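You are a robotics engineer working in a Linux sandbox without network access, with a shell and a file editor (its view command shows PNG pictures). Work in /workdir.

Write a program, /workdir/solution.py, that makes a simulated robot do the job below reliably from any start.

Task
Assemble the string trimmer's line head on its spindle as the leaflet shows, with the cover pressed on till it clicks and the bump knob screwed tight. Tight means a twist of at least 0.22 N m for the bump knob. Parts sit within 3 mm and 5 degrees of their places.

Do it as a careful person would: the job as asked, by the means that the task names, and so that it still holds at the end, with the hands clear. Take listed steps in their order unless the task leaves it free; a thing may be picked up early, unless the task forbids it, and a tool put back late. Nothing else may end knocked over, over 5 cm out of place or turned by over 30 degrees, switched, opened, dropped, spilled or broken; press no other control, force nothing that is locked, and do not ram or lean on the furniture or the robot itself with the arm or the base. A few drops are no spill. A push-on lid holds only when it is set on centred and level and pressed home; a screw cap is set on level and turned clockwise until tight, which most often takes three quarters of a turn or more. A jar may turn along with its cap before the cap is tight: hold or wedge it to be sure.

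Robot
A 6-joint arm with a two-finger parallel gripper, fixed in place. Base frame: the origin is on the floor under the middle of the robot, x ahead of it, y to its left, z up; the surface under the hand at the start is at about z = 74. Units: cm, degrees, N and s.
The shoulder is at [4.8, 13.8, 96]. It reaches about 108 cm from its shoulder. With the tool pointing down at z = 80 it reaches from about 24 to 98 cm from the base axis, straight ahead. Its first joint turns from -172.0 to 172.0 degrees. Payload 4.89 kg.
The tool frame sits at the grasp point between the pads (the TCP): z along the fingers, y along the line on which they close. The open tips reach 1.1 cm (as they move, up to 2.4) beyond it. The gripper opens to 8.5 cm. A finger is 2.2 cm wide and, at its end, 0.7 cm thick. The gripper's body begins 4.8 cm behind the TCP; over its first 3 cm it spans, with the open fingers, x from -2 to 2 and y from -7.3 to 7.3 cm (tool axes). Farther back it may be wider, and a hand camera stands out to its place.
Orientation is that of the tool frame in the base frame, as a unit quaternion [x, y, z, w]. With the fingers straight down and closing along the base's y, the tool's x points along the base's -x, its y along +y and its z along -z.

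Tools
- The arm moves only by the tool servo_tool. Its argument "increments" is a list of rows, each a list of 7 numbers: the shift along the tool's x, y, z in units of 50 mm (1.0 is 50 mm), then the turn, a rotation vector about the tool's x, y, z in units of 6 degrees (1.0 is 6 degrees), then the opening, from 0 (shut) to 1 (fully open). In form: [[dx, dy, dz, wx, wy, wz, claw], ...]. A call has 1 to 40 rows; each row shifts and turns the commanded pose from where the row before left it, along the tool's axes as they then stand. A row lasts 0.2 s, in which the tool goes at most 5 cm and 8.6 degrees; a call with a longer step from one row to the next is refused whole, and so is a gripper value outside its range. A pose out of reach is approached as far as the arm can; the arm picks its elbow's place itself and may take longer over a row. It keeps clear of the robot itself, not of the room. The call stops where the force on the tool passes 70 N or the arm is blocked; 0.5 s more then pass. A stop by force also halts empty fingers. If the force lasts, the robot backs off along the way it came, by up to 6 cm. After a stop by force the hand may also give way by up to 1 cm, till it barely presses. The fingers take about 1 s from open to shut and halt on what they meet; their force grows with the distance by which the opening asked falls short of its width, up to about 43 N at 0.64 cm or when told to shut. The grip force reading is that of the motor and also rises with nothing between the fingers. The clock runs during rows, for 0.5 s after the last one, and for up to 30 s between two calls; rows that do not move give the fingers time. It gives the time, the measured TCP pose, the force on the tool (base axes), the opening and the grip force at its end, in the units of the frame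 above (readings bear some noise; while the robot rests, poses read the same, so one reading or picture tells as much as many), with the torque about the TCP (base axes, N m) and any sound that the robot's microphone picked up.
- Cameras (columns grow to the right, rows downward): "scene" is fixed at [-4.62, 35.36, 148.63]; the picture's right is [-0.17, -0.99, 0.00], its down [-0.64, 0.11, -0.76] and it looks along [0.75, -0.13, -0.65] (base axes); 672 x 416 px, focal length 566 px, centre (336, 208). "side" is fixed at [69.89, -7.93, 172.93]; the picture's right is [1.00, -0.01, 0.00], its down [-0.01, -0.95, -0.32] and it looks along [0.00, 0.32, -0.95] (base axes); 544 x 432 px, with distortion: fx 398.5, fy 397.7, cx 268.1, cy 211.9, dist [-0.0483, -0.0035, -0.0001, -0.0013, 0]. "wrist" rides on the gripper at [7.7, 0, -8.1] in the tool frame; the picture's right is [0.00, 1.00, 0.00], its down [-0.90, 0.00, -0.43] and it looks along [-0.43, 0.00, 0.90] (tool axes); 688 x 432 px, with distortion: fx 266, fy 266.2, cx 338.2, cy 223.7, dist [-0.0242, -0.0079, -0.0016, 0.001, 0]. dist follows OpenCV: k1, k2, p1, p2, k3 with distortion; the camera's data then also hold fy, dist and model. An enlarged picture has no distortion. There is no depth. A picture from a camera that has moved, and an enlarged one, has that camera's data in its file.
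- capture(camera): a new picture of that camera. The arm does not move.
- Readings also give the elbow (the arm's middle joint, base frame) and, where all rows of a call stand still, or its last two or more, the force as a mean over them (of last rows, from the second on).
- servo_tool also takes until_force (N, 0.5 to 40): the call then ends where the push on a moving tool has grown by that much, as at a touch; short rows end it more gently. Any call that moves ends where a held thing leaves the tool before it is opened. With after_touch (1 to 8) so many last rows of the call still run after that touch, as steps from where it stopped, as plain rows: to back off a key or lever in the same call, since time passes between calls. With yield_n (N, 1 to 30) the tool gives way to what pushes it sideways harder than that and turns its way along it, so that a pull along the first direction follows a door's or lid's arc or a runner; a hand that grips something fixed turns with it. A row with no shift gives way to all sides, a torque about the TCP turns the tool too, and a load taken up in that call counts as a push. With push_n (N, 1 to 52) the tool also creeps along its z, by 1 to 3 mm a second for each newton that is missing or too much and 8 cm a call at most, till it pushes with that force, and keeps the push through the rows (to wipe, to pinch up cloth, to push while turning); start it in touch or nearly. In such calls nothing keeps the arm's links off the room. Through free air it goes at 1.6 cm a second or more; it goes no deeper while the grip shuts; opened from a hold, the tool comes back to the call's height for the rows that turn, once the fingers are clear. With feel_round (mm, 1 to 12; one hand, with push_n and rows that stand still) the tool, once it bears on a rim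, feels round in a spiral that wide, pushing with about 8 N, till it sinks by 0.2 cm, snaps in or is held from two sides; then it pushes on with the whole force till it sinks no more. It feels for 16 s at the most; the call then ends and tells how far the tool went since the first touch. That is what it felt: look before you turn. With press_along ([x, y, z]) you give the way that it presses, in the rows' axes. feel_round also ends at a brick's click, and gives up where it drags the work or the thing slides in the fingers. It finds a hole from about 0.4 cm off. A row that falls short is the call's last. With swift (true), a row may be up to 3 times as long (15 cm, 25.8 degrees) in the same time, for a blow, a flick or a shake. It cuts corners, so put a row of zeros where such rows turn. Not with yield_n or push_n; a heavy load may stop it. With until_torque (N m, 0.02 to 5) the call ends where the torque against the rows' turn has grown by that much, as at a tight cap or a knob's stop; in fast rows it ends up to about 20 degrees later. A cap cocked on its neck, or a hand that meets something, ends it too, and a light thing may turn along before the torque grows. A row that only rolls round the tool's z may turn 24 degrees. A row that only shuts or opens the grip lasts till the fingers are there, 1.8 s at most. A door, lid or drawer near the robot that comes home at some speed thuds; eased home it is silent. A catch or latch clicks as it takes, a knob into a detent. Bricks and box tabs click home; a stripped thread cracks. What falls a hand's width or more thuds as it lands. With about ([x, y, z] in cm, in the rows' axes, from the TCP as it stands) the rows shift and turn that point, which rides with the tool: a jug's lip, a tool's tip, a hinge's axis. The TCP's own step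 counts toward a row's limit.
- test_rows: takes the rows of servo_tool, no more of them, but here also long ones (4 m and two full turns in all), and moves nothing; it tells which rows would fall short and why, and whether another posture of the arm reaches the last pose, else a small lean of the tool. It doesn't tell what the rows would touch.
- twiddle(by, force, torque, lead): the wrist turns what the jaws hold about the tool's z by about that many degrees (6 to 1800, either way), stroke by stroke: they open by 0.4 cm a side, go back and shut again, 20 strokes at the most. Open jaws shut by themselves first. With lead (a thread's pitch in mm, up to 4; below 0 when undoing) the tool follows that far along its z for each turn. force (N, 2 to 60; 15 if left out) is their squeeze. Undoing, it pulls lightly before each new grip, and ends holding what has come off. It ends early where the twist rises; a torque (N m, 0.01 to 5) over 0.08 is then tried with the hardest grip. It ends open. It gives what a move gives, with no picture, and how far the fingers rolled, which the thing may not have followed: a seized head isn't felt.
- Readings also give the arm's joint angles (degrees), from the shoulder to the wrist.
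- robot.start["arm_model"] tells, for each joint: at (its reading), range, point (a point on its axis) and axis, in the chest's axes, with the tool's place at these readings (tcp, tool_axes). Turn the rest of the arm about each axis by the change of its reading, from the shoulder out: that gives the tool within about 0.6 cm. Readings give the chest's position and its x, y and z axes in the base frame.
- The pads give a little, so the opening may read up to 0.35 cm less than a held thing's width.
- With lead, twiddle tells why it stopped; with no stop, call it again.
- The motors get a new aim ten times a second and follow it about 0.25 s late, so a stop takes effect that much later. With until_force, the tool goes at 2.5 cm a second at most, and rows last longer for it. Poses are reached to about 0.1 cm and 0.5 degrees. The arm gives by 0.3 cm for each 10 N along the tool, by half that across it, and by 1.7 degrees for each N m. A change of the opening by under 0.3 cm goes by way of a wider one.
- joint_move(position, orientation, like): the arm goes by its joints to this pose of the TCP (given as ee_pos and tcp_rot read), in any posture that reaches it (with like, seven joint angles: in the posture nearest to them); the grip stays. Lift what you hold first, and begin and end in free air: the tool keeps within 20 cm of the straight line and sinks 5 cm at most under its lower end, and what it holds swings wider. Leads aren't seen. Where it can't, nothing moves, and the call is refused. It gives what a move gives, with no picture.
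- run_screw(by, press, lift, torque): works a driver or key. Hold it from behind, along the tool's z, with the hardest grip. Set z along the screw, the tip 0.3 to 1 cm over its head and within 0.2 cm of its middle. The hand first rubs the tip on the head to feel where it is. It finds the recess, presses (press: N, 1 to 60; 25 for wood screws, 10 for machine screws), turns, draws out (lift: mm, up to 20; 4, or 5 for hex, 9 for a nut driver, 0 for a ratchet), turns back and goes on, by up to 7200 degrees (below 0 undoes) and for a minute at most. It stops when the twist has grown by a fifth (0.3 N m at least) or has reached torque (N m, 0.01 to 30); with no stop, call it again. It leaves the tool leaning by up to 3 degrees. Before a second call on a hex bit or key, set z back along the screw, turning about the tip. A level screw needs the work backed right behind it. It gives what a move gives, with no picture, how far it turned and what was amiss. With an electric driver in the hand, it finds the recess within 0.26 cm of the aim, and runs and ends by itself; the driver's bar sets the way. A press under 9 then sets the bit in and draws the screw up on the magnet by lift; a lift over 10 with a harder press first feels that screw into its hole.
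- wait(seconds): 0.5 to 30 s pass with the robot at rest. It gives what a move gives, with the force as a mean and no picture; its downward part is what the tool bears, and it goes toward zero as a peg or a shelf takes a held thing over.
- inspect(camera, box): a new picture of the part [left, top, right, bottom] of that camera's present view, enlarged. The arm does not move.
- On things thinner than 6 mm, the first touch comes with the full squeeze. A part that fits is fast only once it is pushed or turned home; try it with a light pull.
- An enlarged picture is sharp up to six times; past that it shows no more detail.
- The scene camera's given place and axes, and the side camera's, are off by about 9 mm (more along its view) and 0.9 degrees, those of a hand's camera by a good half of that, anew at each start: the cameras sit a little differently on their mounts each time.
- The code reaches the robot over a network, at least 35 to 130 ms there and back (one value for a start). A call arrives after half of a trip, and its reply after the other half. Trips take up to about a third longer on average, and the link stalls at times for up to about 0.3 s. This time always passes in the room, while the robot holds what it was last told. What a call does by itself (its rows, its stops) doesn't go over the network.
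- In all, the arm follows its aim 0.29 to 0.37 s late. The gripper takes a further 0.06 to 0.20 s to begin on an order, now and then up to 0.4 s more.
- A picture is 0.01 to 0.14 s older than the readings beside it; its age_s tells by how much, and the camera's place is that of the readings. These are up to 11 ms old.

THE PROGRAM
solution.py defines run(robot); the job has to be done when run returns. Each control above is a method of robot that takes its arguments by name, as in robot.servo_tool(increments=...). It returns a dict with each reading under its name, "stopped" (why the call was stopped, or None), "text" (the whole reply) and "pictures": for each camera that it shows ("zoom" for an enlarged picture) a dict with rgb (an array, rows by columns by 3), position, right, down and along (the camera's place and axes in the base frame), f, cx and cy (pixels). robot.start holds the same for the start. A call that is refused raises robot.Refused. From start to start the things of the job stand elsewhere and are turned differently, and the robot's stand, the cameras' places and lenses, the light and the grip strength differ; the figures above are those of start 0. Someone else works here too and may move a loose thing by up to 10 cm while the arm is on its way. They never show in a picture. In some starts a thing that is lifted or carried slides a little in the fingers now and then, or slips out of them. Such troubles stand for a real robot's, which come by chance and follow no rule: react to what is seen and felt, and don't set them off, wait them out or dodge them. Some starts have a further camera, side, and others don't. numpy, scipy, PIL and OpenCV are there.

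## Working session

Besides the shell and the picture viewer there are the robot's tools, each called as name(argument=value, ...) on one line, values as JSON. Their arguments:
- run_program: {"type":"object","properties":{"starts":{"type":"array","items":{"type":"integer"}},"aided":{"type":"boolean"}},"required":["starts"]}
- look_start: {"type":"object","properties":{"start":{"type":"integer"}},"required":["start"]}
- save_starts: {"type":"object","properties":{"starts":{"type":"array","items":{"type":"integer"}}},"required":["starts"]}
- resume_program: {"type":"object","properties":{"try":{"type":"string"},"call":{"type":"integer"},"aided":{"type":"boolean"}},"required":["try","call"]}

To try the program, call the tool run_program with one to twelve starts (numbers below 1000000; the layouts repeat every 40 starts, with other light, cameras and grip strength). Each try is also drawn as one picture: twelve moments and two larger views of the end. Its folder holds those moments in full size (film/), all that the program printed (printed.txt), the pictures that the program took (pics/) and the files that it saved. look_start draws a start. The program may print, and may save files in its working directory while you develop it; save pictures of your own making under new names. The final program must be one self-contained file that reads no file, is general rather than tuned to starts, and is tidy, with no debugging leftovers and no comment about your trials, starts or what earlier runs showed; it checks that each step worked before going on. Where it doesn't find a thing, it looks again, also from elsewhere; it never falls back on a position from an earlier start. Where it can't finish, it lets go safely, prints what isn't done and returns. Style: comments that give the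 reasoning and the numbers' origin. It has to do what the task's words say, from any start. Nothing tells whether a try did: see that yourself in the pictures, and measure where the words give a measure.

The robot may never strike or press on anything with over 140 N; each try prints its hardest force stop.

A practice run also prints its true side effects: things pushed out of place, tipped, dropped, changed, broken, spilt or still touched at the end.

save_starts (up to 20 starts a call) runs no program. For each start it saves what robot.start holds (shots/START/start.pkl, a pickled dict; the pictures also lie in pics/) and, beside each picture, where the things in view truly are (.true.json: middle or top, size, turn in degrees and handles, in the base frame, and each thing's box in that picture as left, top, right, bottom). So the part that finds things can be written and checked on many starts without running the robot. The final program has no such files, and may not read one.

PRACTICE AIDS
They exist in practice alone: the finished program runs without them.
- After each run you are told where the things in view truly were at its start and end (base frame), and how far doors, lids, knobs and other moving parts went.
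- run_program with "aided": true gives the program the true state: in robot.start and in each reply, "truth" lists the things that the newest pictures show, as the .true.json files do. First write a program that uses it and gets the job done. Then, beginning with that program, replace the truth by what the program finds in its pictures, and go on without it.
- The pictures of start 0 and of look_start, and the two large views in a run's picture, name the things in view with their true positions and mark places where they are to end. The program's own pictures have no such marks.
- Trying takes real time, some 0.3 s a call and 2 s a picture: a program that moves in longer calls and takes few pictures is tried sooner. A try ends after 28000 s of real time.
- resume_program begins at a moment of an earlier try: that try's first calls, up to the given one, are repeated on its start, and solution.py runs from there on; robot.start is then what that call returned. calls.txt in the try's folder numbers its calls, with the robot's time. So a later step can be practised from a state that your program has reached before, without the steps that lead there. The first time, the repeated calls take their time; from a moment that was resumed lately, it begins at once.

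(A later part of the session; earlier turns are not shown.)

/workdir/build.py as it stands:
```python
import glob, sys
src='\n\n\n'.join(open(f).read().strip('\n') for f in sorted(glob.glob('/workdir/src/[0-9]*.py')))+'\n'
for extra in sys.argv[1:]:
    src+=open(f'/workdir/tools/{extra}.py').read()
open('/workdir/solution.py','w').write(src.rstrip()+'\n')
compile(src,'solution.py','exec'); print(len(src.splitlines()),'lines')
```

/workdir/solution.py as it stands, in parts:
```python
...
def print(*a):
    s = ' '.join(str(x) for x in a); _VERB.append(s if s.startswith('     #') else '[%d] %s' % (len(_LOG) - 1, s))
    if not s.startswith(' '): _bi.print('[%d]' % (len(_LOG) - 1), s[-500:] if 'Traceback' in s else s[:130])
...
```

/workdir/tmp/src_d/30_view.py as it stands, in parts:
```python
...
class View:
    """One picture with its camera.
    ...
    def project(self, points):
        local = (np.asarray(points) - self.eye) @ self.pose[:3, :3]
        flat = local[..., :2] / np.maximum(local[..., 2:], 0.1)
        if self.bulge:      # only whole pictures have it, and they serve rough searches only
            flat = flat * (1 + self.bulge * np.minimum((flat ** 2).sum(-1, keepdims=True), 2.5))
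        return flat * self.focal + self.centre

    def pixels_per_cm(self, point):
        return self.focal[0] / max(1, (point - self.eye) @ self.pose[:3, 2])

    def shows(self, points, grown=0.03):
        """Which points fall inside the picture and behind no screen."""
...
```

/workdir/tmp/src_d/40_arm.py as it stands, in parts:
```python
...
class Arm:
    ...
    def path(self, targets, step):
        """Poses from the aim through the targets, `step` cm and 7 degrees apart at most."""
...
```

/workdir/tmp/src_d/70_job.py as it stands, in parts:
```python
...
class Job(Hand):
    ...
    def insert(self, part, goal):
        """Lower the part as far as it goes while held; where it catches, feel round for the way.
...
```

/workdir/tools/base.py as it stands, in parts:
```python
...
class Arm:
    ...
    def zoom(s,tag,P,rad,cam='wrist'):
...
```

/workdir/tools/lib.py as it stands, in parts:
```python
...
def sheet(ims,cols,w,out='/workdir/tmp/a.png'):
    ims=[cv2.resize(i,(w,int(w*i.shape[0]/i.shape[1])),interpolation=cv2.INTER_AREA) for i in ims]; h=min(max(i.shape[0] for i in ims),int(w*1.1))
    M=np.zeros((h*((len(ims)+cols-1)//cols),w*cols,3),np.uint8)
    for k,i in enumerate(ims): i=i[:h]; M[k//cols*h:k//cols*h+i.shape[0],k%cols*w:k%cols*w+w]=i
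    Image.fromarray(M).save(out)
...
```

View /workdir/runs/066_start413/film.png

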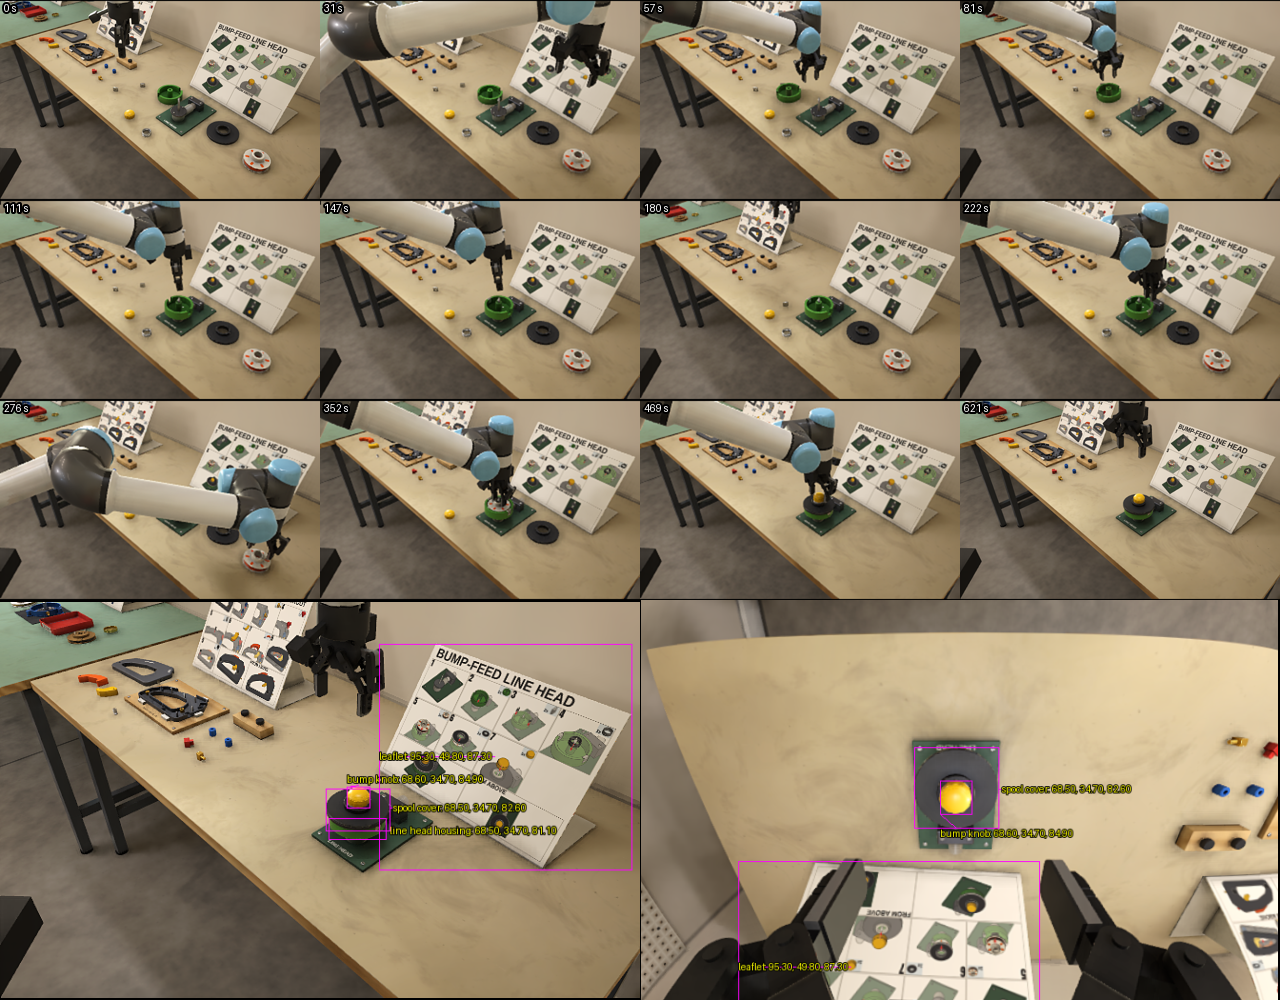

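```bash
cd /workdir && python build.py && awk 'length>100{print FILENAME": "FNR}' solution.py; (python -m pyflakes solution.py || true) 2>&1 | head; grep -n -i -E "truth|open\(|pickle|debug|trial|start [0-9]|earlier|TODO:|\.png" solution.py; python - <<'EOF'
import ast,re,collections
s=open('/workdir/solution.py').read(); t=ast.parse(s)
names=[n.name for n in ast.walk(t) if isinstance(n,(ast.FunctionDef,ast.ClassDef))]+[x.id for n in t.body if isinstance(n,ast.Assign) for x in ast.walk(n.targets[0]) if isinstance(x,ast.Name)]+[n.attr for n in ast.walk(t) if isinstance(n,ast.Attribute) and isinstance(n.ctx,ast.Store)]
print('unused:',[n for n in set(names) if len(re.findall(r'\b'+n+r'\b',s))<2])
for m in ('collections','contextlib','copy','functools','itertools','ndimage'): print(m,len(re.findall(r'\b'+m+r'\.',s)),end='; ')
EOF
echo; sed -n '/^# tool is the tool/,/^def pinch/p' solution.py; cp solution.py tmp/final_b.py
```

```text
1552 lines
python3.13: No module named pyflakes
1524:        while self.todo:
unused: ['run']
collections 1; contextlib 1; copy 1; functools 2; itertools 3; ndimage 5; 
# tool is the tool's pose in the part's frame. regrips is how often the part has to be let go
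# before it can be mounted: 1 to stand it on a roomier spot, 2 if it is first laid down there.
# A skew hold has it by two corners only, which is a last resort.
Hold = collections.namedtuple("Hold", "tool width opening regrips skew", defaults=[False])
LEANS = (0, 9, -9, 17, -17, 24, -24, 32, -32, -45)      # further forward, the camera dips too low


class Part(Shape):
    """A loose part, with its origin in the middle of its foot.

    The fingers close on `width` with their tips `tips` above the foot. A keyed part is held
    across its x axis. Its foot meets the head at `entry` above the bench and ends at `seat`.
    """

    def __init__(self, name, radius, height, width, tips, entry, seat, keyed=False, **shape):
        super().__init__(**shape)
        self.name, self.radius, self.height, self.keyed = name, radius, height, keyed
        self.width, self.tips, self.entry, self.seat = width, tips, entry, seat
        self.middle = np.array([0, 0, height / 2])
        self.hull = np.vstack([arc(r, z, int(8 * r) + 4) for z in (0, height)
                               for r in np.arange(radius, 0, -1.0)])[:, :3]
        grid = np.mgrid[-1:1:24j, -1:1:24j, 0:1:6j].reshape(3, -1).T * (radius, radius, height)
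        self.core = grid[self.distance(grid) < 0]
        self.grain = 0.04 * (radius + 1)    # for rough searches, where the slant is a guess
        # A stubby part can also rest on its side, which is taken to be with its x axis down.
        self.stubby = radius < 3
        self.lying = shift(z=(width - height) / 2) @ self.tipped("y", 90)

    def tipped(self, axis, degrees):
        """A turn about the part's middle."""
        return shift(*self.middle) @ turn(axis, degrees) @ shift(*-self.middle)

    def attitudes(self, middle, step):
        """Poses round a point, from upright to lying, about `step` degrees apart."""
        place = shift(*middle - self.middle)
        return [pose @ self.tipped(axis, tilt) for axis in ("yx" if self is EYELET else "y")
                for tilt in range(0, 91, step) for pose in fan(place, 180 - step / 2, step)]

    def holds(self, pose):
        """All ways to take the part as it rests."""
        tilt = tilt_of(pose)
        if self is KNOB and tilt > 120:
            # From its dome it is first turned on its side. The tips go 0.8 cm past its middle.
            tools = [backed(pinch(angle, lean, self.width, (0, 0, 1.6)), -0.8)
                     for lean in (-53, 37) for angle in range(0, 360, 15)]
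            return [Hold(self.tipped("y", 180) @ tool, self.width, self.width + 2, 2)
                    for tool in tools]
        # Propped on an edge, halfway between standing and lying, it may be taken either way.
        holds = [] if tilt > 60 and self in (SPRING, KNOB) else self.tight_holds(lying=False)
        holds += self.tight_holds(lying=True) if tilt > 30 and self.stubby else []
        return [hold._replace(opening=hold.opening + play)
                for play in (2, 0.9, 0.5) for hold in holds]

    def tight_holds(self, lying):
        """Holds with no play yet in the opening. An eyelet may also be taken across its tongues."""
        across = TONGUES if self is EYELET else self.width
        sizes = across, self.height if lying else self.width
        # The tips' height, and how low the corner of a leaning finger may dip.
        high = self.width / 2 - 0.8 if lying else self.tips
        low = 0.3 if self.stubby else self.tips
        holds, bench = [], inverse(self.lying) if lying else np.eye(4)
        boxy = lying or self is EYELET      # in a tight spot, it may be taken with the pads' edge
        for aside, lean in itertools.product((0, 0.5, -0.5, 0.9, -0.9) if boxy else (0,), LEANS):
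            tips = aside, 0, max(high, low + 1.1 * abs(np.sin(np.radians(lean))))
            for angle in range(0, 360, 90 if lying and self is not EYELET else 15):
                width = abs(turn("z", angle)[0, :2]) @ sizes if boxy else self.width
                proper = aside == lean == 0 and (angle % 180 == 90 or not self.keyed)
                regrips = 2 if lying else 0 if proper else 1
                tool = bench @ pinch(angle, lean, width, tips)
                holds.append(Hold(tool, width, width, regrips, boxy and angle % 90 > 0))
        if lying:
            # Taken aslant it can be turned upright, with the fingers' corners 0.15 cm off the
            # bench both before and after. Only the knob's ends differ.
            tool = pinch(180, -53, across, (0.81 - self.width / 2, 0, 1.03))
            ends = (0,) if self is KNOB else (0, 180)
            holds += [Hold(self.tipped("x", end) @ tool, across, across, 1) for end in ends]
        return holds


def pinch(heading, lean, width, tips):
```

run_program(starts=[30,31,32,33,34,35,36,37,38,39])

```text
start 30: the program ran to its end; ended at 559 s after 230 calls; force stops 0; side effects: none; picture: runs/067_start30/film.png
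truly, at the start (base frame, cm): line head housing middle [5.5, 76.1, 76.1], turned -63.0 degrees; line eyelet middle [25.3, 69.0, 75.0], turned 176.0 degrees; line eyelet middle [33.9, 50.8, 75.0], turned 73.0 degrees; feed spring middle [53.0, 76.5, 74.7], turned -72.0 degrees; wound line spool middle [71.9, 56.0, 76.0], turned -10.0 degrees; spool cover middle [69.3, 77.1, 75.0], turned 4.0 degrees; bump knob middle [57.8, 66.9, 75.1], turned 42.0 degrees; throttle cable guide middle [-6.4, 62.1, 74.9], turned 5.0 degrees; stop switch middle [-14.2, 63.4, 74.9], turned -30.0 degrees; vibration damper middle [-7.5, 70.5, 74.9], turned 0.0 degrees; vibration damper middle [-14.5, 70.5, 74.9], turned 0.0 degrees; handle thumb screw middle [-13.2, 80.0, 76.3], turned 0.0 degrees; handle thumb screw middle [-6.8, 80.0, 76.3], turned 0.0 degrees; screw block middle [-10.0, 80.0, 75.3], turned 0.0 degrees; lower handle shell middle [-35.1, 71.9, 76.3], turned 0.0 degrees
truly, at the end (base frame, cm): line head housing middle [39.0, 68.0, 81.1], turned 1.0 degrees; line eyelet middle [34.1, 68.0, 81.2], turned 180.0 degrees; line eyelet middle [44.1, 68.0, 81.2], turned 1.0 degrees; feed spring middle [39.0, 67.9, 80.1], turned -72.0 degrees; wound line spool middle [39.1, 67.9, 81.8], turned -11.0 degrees; spool cover middle [39.0, 68.0, 82.6], turned 18.0 degrees; bump knob middle [39.0, 68.0, 84.9], turned 16.0 degrees; leaflet middle [44.2, 98.6, 87.3], turned -2.0 degrees
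The line head is assembled, with the cover latched and the knob tight.

start 31: the program ran to its end; ended at 615 s after 276 calls; force stops 0; side effects: none; picture: runs/067_start31/film.png
truly, at the start (base frame, cm): line head housing middle [2.9, 81.8, 76.1], turned -123.0 degrees; line eyelet middle [19.8, 87.3, 75.0], turned 30.0 degrees; line eyelet middle [14.0, 81.3, 75.0], turned 48.0 degrees; feed spring middle [29.1, 58.5, 74.7], turned -144.0 degrees; wound line spool middle [59.9, 82.0, 76.0], turned 16.0 degrees; spool cover middle [43.1, 75.2, 75.0], turned -123.0 degrees; bump knob middle [27.7, 65.4, 75.1], turned 168.0 degrees
truly, at the end (base frame, cm): line head housing middle [29.0, 73.0, 81.1], turned -179.0 degrees; line eyelet middle [33.9, 73.1, 81.2], turned 1.0 degrees; line eyelet middle [24.0, 72.8, 81.2], turned 1.0 degrees; feed spring middle [29.0, 73.0, 80.1], turned -144.0 degrees; wound line spool middle [29.0, 73.0, 81.8], turned 31.0 degrees; spool cover middle [29.0, 73.0, 82.6], turned -87.0 degrees; bump knob middle [29.0, 73.0, 84.9], turned 141.0 degrees; leaflet middle [34.4, 102.7, 87.3], turned -6.0 degrees
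Trying again: the part slipped out of the fingers
Trying again: the part slipped out of the fingers
The line head is assembled, with the cover latched and the knob tight.

start 32: the program ran to its end; ended at 614 s after 269 calls; force stops 0; side effects: none; picture: runs/067_start32/film.png
truly, at the start (base frame, cm): line head housing middle [0.5, 65.9, 76.1], turned 176.0 degrees; line eyelet middle [11.2, 66.9, 75.0], turned 12.0 degrees; line eyelet middle [7.1, 54.5, 75.0], turned -64.0 degrees; feed spring middle [33.8, 63.9, 74.7], turned -167.0 degrees; wound line spool middle [61.6, 62.3, 76.0], turned 69.0 degrees; spool cover middle [50.7, 92.1, 75.0], turned 82.0 degrees; bump knob middle [43.4, 59.0, 75.1], turned 44.0 degrees
truly, at the end (base frame, cm): line head housing middle [24.0, 68.0, 81.1], turned -180.0 degrees; line eyelet middle [19.0, 68.0, 81.2], turned 1.0 degrees; feed spring middle [24.1, 68.0, 80.1], turned 118.0 degrees; wound line spool middle [24.0, 68.0, 81.8], turned 76.0 degrees; spool cover middle [24.0, 68.0, 82.6], turned 81.0 degrees; bump knob middle [24.0, 68.0, 84.9], turned -6.0 degrees
truly, parts that move: left bar clamp sliding jaw slides from 200 (shut) to -100 (open) mm: -0 at the start, -0 to -0 on the way, -0 at the end
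Trying again: the part slipped out of the fingers
Trying again: the part slipped out of the fingers
The line head is assembled, with the cover latched and the knob tight.

start 33: the program ran to its end; ended at 520 s after 219 calls; force stops 0; side effects: none; picture: runs/067_start33/film.png
truly, at the start (base frame, cm): line head housing middle [4.3, 71.6, 76.1], turned -94.0 degrees; line eyelet middle [7.9, 46.8, 75.0], turned 175.0 degrees; line eyelet middle [1.7, 52.8, 75.0], turned 31.0 degrees; feed spring middle [8.8, 57.5, 74.7], turned -131.0 degrees; wound line spool middle [58.1, 63.0, 76.0], turned -24.0 degrees; spool cover middle [33.6, 64.0, 75.0], turned -55.0 degrees; bump knob middle [19.9, 48.2, 75.1], turned 155.0 degrees
truly, at the end (base frame, cm): line head housing middle [19.0, 63.0, 81.1], turned -179.0 degrees; line eyelet middle [24.0, 63.0, 81.2], turned 180.0 degrees; line eyelet middle [14.1, 63.0, 81.2], turned 1.0 degrees; feed spring middle [19.1, 63.0, 80.1], turned -85.0 degrees; wound line spool middle [19.0, 63.0, 81.8], turned -24.0 degrees; spool cover middle [19.0, 63.0, 82.6], turned -51.0 degrees; bump knob middle [19.0, 63.0, 84.9], turned 128.0 degrees; leaflet middle [13.7, 96.4, 87.3], turned -2.0 degrees
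The line head is assembled, with the cover latched and the knob tight.

start 34: the program ran to its end; ended at 531 s after 211 calls; force stops 0; side effects: none; picture: runs/067_start34/film.png
truly, at the start (base frame, cm): line head housing middle [8.3, 73.9, 76.1], turned -96.0 degrees; line eyelet middle [16.1, 53.2, 75.0], turned -52.0 degrees; line eyelet middle [6.6, 54.9, 75.0], turned 177.0 degrees; feed spring middle [2.6, 83.7, 74.7], turned -21.0 degrees; wound line spool middle [55.3, 59.9, 76.0], turned -107.0 degrees; spool cover middle [39.4, 80.8, 75.0], turned 92.0 degrees; bump knob middle [35.2, 57.7, 75.1], turned 39.0 degrees
truly, at the end (base frame, cm): line head housing middle [24.0, 68.0, 81.1], turned -180.0 degrees; line eyelet middle [19.0, 68.0, 81.2], turned 0.0 degrees; line eyelet middle [29.0, 68.0, 81.2], turned -179.0 degrees; feed spring middle [24.0, 68.1, 80.1], turned -20.0 degrees; wound line spool middle [24.0, 68.0, 81.8], turned -105.0 degrees; spool cover middle [24.0, 68.0, 82.6], turned 92.0 degrees; bump knob middle [24.0, 68.0, 84.9], turned 10.0 degrees
Trying again: the part slipped out of the fingers
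The line head is assembled, with the cover latched and the knob tight.

start 35: the program ran to its end; ended at 585 s after 261 calls; force stops 0; side effects: none; picture: runs/067_start35/film.png
truly, at the start (base frame, cm): line head housing middle [49.1, 43.2, 76.1], turned -145.0 degrees; line eyelet middle [41.3, 63.3, 75.0], turned 136.0 degrees; line eyelet middle [35.0, 65.2, 75.0], turned 152.0 degrees; feed spring middle [59.5, 27.2, 74.7], turned 157.0 degrees; wound line spool middle [84.1, 3.2, 76.0], turned -130.0 degrees; spool cover middle [88.7, 31.6, 75.0], turned -63.0 degrees; bump knob middle [72.8, 22.9, 75.1], turned -87.0 degrees
truly, at the end (base frame, cm): line head housing middle [65.0, 38.2, 81.1], turned 136.0 degrees; line eyelet middle [61.4, 41.7, 81.2], turned 136.0 degrees; line eyelet middle [68.6, 34.7, 81.2], turned 135.0 degrees; feed spring middle [64.9, 38.2, 80.1], turned 156.0 degrees; wound line spool middle [65.0, 38.2, 81.8], turned -130.0 degrees; spool cover middle [65.0, 38.2, 82.6], turned -62.0 degrees; bump knob middle [65.0, 38.2, 84.9], turned -113.0 degrees; leaflet middle [88.5, 61.6, 87.3], turned -48.0 degrees
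truly, parts that move: left bar clamp release button slides from 0 (shut) to 5 (open) mm: -0 at the start, -0 to -0 on the way, -0 at the end; left bar clamp sliding jaw slides from 200 (shut) to -100 (open) mm: -0 at the start, -0 to -0 on the way, -0 at the end
Trying again: the housing is not where it was seen
Trying again: the part slipped out of the fingers
The line head is assembled, with the cover latched and the knob tight.

start 36: the program ran to its end; ended at 542 s after 222 calls; force stops 0; side effects: none; picture: runs/067_start36/film.png
truly, at the start (base frame, cm): line head housing middle [41.8, 50.3, 76.1], turned -1.0 degrees; line eyelet middle [75.1, 57.4, 75.0], turned 125.0 degrees; line eyelet middle [61.8, 35.9, 75.0], turned -98.0 degrees; feed spring middle [85.1, 29.2, 74.7], turned 73.0 degrees; wound line spool middle [96.2, 2.8, 76.0], turned -58.0 degrees; spool cover middle [88.5, 15.9, 75.0], turned 135.0 degrees; bump knob middle [67.9, 43.5, 75.1], turned 174.0 degrees
truly, at the end (base frame, cm): line head housing middle [72.1, 31.1, 81.1], turned -45.0 degrees; line eyelet middle [75.6, 27.6, 81.2], turned 135.0 degrees; line eyelet middle [68.5, 34.6, 81.2], turned -45.0 degrees; feed spring middle [72.1, 31.1, 80.1], turned 149.0 degrees; wound line spool middle [72.0, 31.0, 81.8], turned -58.0 degrees; spool cover middle [72.1, 31.1, 82.6], turned 135.0 degrees; bump knob middle [72.1, 31.1, 84.9], turned -140.0 degrees; leaflet middle [101.4, 47.6, 87.3], turned -44.0 degrees
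truly, parts that move: left bar clamp release button slides from 0 (shut) to 5 (open) mm: -0 at the start, -0 to -0 on the way, -0 at the end; left bar clamp sliding jaw slides from 200 (shut) to -100 (open) mm: -0 at the start, -0 to -0 on the way, -0 at the end
The line head is assembled, with the cover latched and the knob tight.

start 37: the program ran to its end; ended at 522 s after 214 calls; force stops 0; side effects: none; picture: runs/067_start37/film.png
truly, at the start (base frame, cm): line head housing middle [9.1, 61.8, 76.1], turned -21.0 degrees; line eyelet middle [16.9, 48.2, 75.0], turned -52.0 degrees; line eyelet middle [20.4, 56.2, 75.0], turned -115.0 degrees; feed spring middle [-5.1, 61.9, 74.7], turned -57.0 degrees; wound line spool middle [38.2, 67.0, 76.0], turned 28.0 degrees; spool cover middle [57.3, 59.2, 75.0], turned -106.0 degrees; bump knob middle [25.7, 49.2, 75.1], turned 146.0 degrees; throttle cable guide middle [-21.4, 57.1, 74.9], turned 5.0 degrees; vibration damper middle [-22.5, 65.5, 74.9], turned 0.0 degrees; handle thumb screw middle [-21.8, 75.0, 76.3], turned 0.0 degrees; stop switch middle [-29.3, 58.4, 74.9], turned -30.0 degrees; screw block middle [-25.0, 75.0, 75.3], turned 0.0 degrees; vibration damper middle [-29.5, 65.5, 74.9], turned 0.0 degrees; handle thumb screw middle [-28.2, 75.0, 76.3], turned 0.0 degrees; leaflet middle [16.3, 93.2, 87.3], turned 15.0 degrees
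truly, at the end (base frame, cm): line head housing middle [24.0, 62.9, 81.1], turned 0.0 degrees; line eyelet middle [19.1, 62.9, 81.2], turned 0.0 degrees; line eyelet middle [29.0, 63.0, 81.2], turned 180.0 degrees; feed spring middle [24.0, 63.0, 80.1], turned -56.0 degrees; wound line spool middle [24.0, 63.0, 81.8], turned 28.0 degrees; spool cover middle [24.0, 62.9, 82.6], turned -106.0 degrees; bump knob middle [24.0, 63.0, 84.9], turned 126.0 degrees; leaflet middle [16.3, 93.2, 87.3], turned 15.0 degrees
The line head is assembled, with the cover latched and the knob tight.

start 38: the program ran to its end; ended at 569 s after 226 calls; force stops 0; side effects: none; picture: runs/067_start38/film.png
truly, at the start (base frame, cm): line head housing middle [30.5, 40.4, 76.1], turned -162.0 degrees; line eyelet middle [43.8, 44.4, 75.0], turned 46.0 degrees; line eyelet middle [49.7, 24.9, 75.0], turned -92.0 degrees; feed spring middle [34.1, 57.2, 74.7], turned 20.0 degrees; wound line spool middle [74.9, 8.0, 76.0], turned -101.0 degrees; spool cover middle [84.2, 21.7, 75.0], turned -142.0 degrees; bump knob middle [52.8, 42.7, 75.1], turned -108.0 degrees; throttle cable guide middle [25.2, 55.5, 74.9], turned -40.0 degrees; stop switch middle [20.6, 62.0, 74.9], turned -75.0 degrees; vibration damper middle [30.4, 62.2, 74.9], turned -45.0 degrees; vibration damper middle [25.5, 67.2, 74.9], turned -45.0 degrees; handle thumb screw middle [37.6, 68.4, 76.3], turned -45.0 degrees; handle thumb screw middle [33.1, 73.0, 76.3], turned -45.0 degrees; screw block middle [35.4, 70.7, 75.3], turned -45.0 degrees
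truly, at the end (base frame, cm): line head housing middle [61.6, 27.6, 81.1], turned 135.0 degrees; line eyelet middle [65.2, 24.1, 81.2], turned 135.0 degrees; line eyelet middle [58.0, 31.1, 81.2], turned -45.0 degrees; feed spring middle [61.6, 27.5, 80.1], turned 20.0 degrees; wound line spool middle [61.6, 27.6, 81.8], turned -102.0 degrees; spool cover middle [61.6, 27.6, 82.6], turned -143.0 degrees; bump knob middle [61.5, 27.6, 84.9], turned -131.0 degrees; leaflet middle [80.1, 54.3, 87.3], turned -45.0 degrees
Trying again: the spool is not where it was seen
The line head is assembled, with the cover latched and the knob tight.

start 39: the program ran to its end; ended at 577 s after 263 calls; force stops 0; side effects: none; picture: runs/067_start39/film.png
truly, at the start (base frame, cm): line head housing middle [13.0, 59.7, 76.1], turned 115.0 degrees; line eyelet middle [-19.5, 62.4, 75.0], turned -51.0 degrees; line eyelet middle [10.3, 74.3, 75.0], turned 4.0 degrees; feed spring middle [0.8, 67.5, 74.7], turned -10.0 degrees; wound line spool middle [51.0, 69.1, 76.0], turned -162.0 degrees; spool cover middle [33.7, 71.9, 75.0], turned -123.0 degrees; bump knob middle [33.1, 59.7, 75.1], turned 88.0 degrees
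truly, at the end (base frame, cm): line head housing middle [19.0, 73.0, 81.1], turned -180.0 degrees; line eyelet middle [14.0, 73.0, 81.2], turned 1.0 degrees; line eyelet middle [24.0, 73.1, 81.2], turned 0.0 degrees; feed spring middle [18.9, 73.0, 80.1], turned -11.0 degrees; wound line spool middle [19.0, 73.1, 81.8], turned -165.0 degrees; spool cover middle [19.0, 73.0, 82.6], turned -123.0 degrees; bump knob middle [19.0, 73.0, 84.9], turned 63.0 degrees; leaflet middle [24.3, 105.7, 87.3], turned -8.0 degrees
Trying again: the part slipped out of the fingers
Trying again: the part slipped out of the fingers
The line head is assembled, with the cover latched and the knob tight.
```

```bash
cd /workdir && cmp solution.py tmp/final_b.py && ls runs/067_start32 && tail -22 runs/067_start32/calls.txt | cut -c1-200; ls runs/067_start32/pics/*.png | wc -l; ls runs/067_start32/pics/*.png | tail -3; ls runs/067_start32/film; for r in runs/067_*; do echo "$r snap=$(grep -c -i snap $r/calls.txt) torque=$(grep -c 'rose to' $r/calls.txt) left=$(grep -c 'left the tool' $r/calls.txt)"; done
```

```text
calls.txt
film
film.png
pics
printed.txt
solution.py
248 407.3 s servo_tool
249 407.5 s inspect
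250 409.7 s servo_tool
251 409.8 s inspect
252 413.5 s servo_tool
253 413.7 s inspect
254 415.1 s servo_tool
255 416.9 s servo_tool
256 417.0 s inspect
257 420.6 s servo_tool
258 463.4 s twiddle
259 464.5 s servo_tool
260 517.5 s twiddle
261 561.9 s twiddle
262 599.5 s twiddle
263 600.6 s servo_tool
264 602.4 s servo_tool
265 605.2 s servo_tool
266 605.3 s inspect
267 610.1 s servo_tool
268 610.2 s inspect
269 613.5 s servo_tool
137
runs/067_start32/pics/291_zoom.png
runs/067_start32/pics/305_zoom.png
runs/067_start32/pics/307_zoom.png
00_0s.png
01_33s.png
02_56s.png
03_85s.png
04_114s.png
05_136s.png
06_178s.png
07_217s.png
08_283s.png
09_360s.png
10_463s.png
11_614s.png
runs/067_start30 snap=0 torque=0 left=0
runs/067_start31 snap=0 torque=0 left=0
runs/067_start32 snap=0 torque=0 left=0
runs/067_start33 snap=0 torque=0 left=0
runs/067_start34 snap=0 torque=0 left=0
runs/067_start35 snap=0 torque=0 left=0
runs/067_start36 snap=0 torque=0 left=0
runs/067_start37 snap=0 torque=0 left=0
runs/067_start38 snap=0 torque=0 left=0
runs/067_start39 snap=0 torque=0 left=0
```

View /workdir/runs/067_start32/film.png

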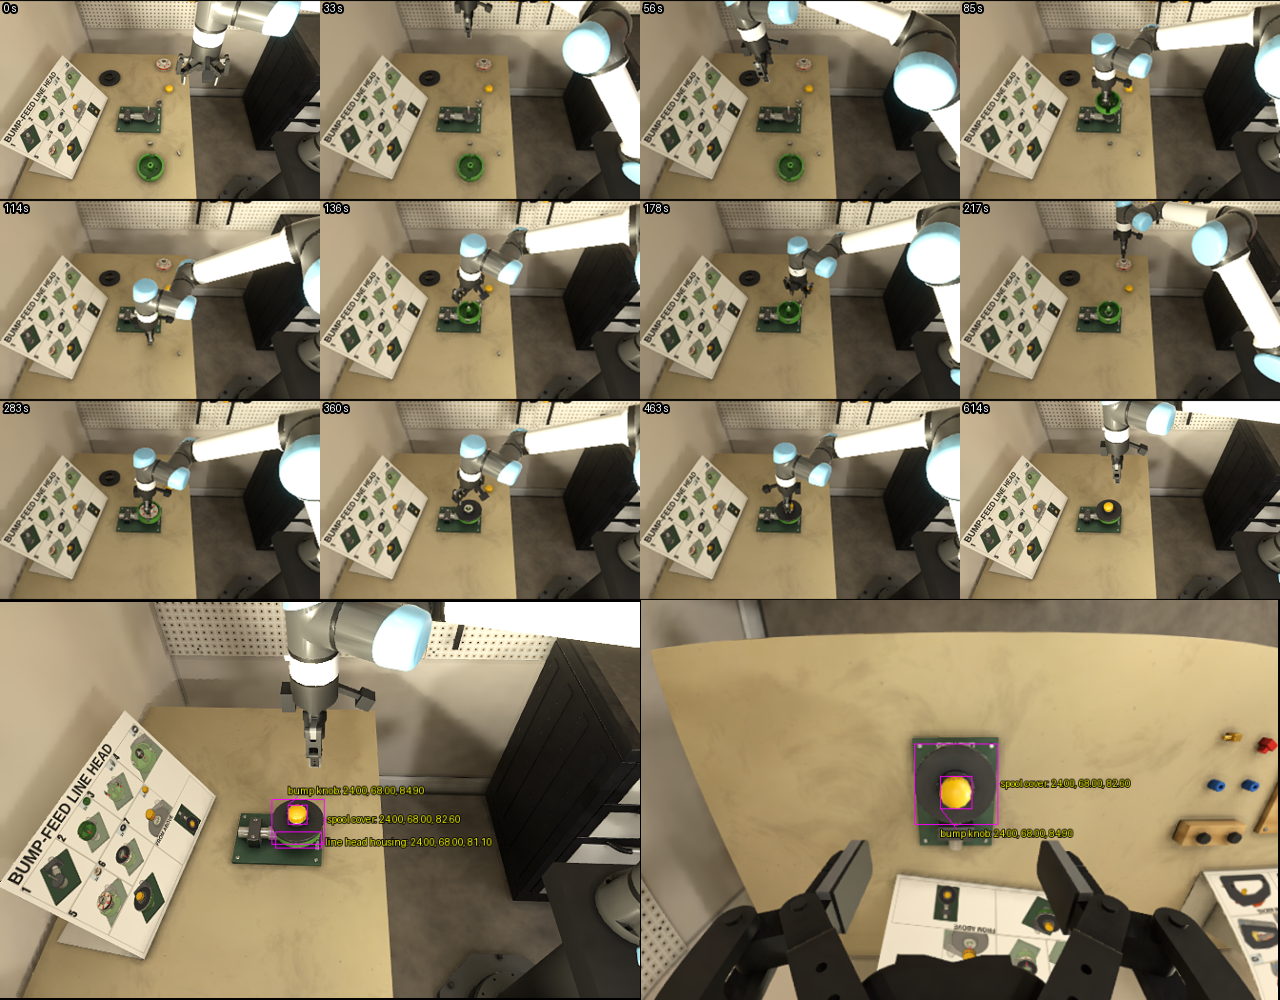

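```bash
cd /workdir && python - <<'EOF'
import sys; sys.path.insert(0,'tools')
from lib import *
ims=[]
for f in sorted(glob.glob('runs/067_start32/pics/*zoom.png'),key=lambda f:int(os.path.basename(f).split('_')[0])):
    n=int(os.path.basename(f).split('_')[0])
    j=json.load(open(f[:-4]+'.json')); j=j.get('camera',j) if isinstance(j.get('camera'),dict) else j
    j['rgb']=np.array(Image.open(f).convert('RGB')); v=View(j)
    p=np.array([29.0,68.0,81.8])
    if n>110 and v.shows(p[None])[0] and v.pixels_per_cm(p)>22:
        im=v.rgb.copy(); u=v.project(p); cv2.circle(im,(int(u[0]),int(u[1])),int(2*v.pixels_per_cm(p)),(255,0,255),2)
        cv2.putText(im,str(n),(5,35),0,1.2,(0,255,255),3); ims.append(im)
print(len(ims)); sheet(ims[-16:],4,400)
EOF
```

```text
17
```

View /workdir/tmp/a.png

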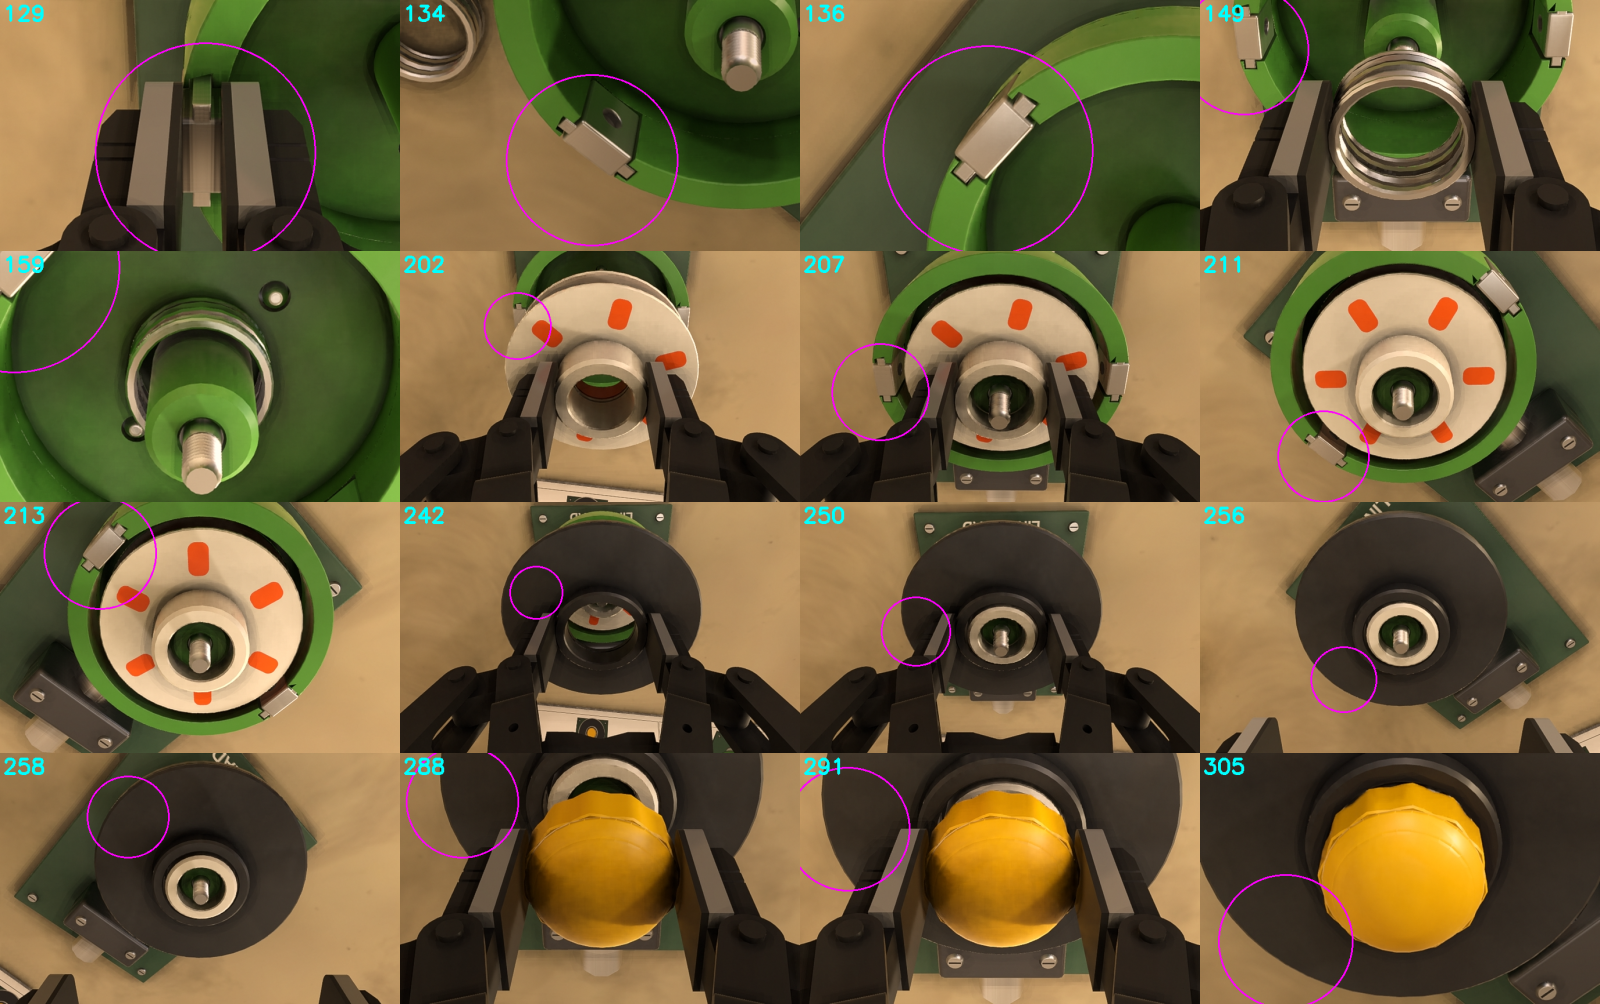

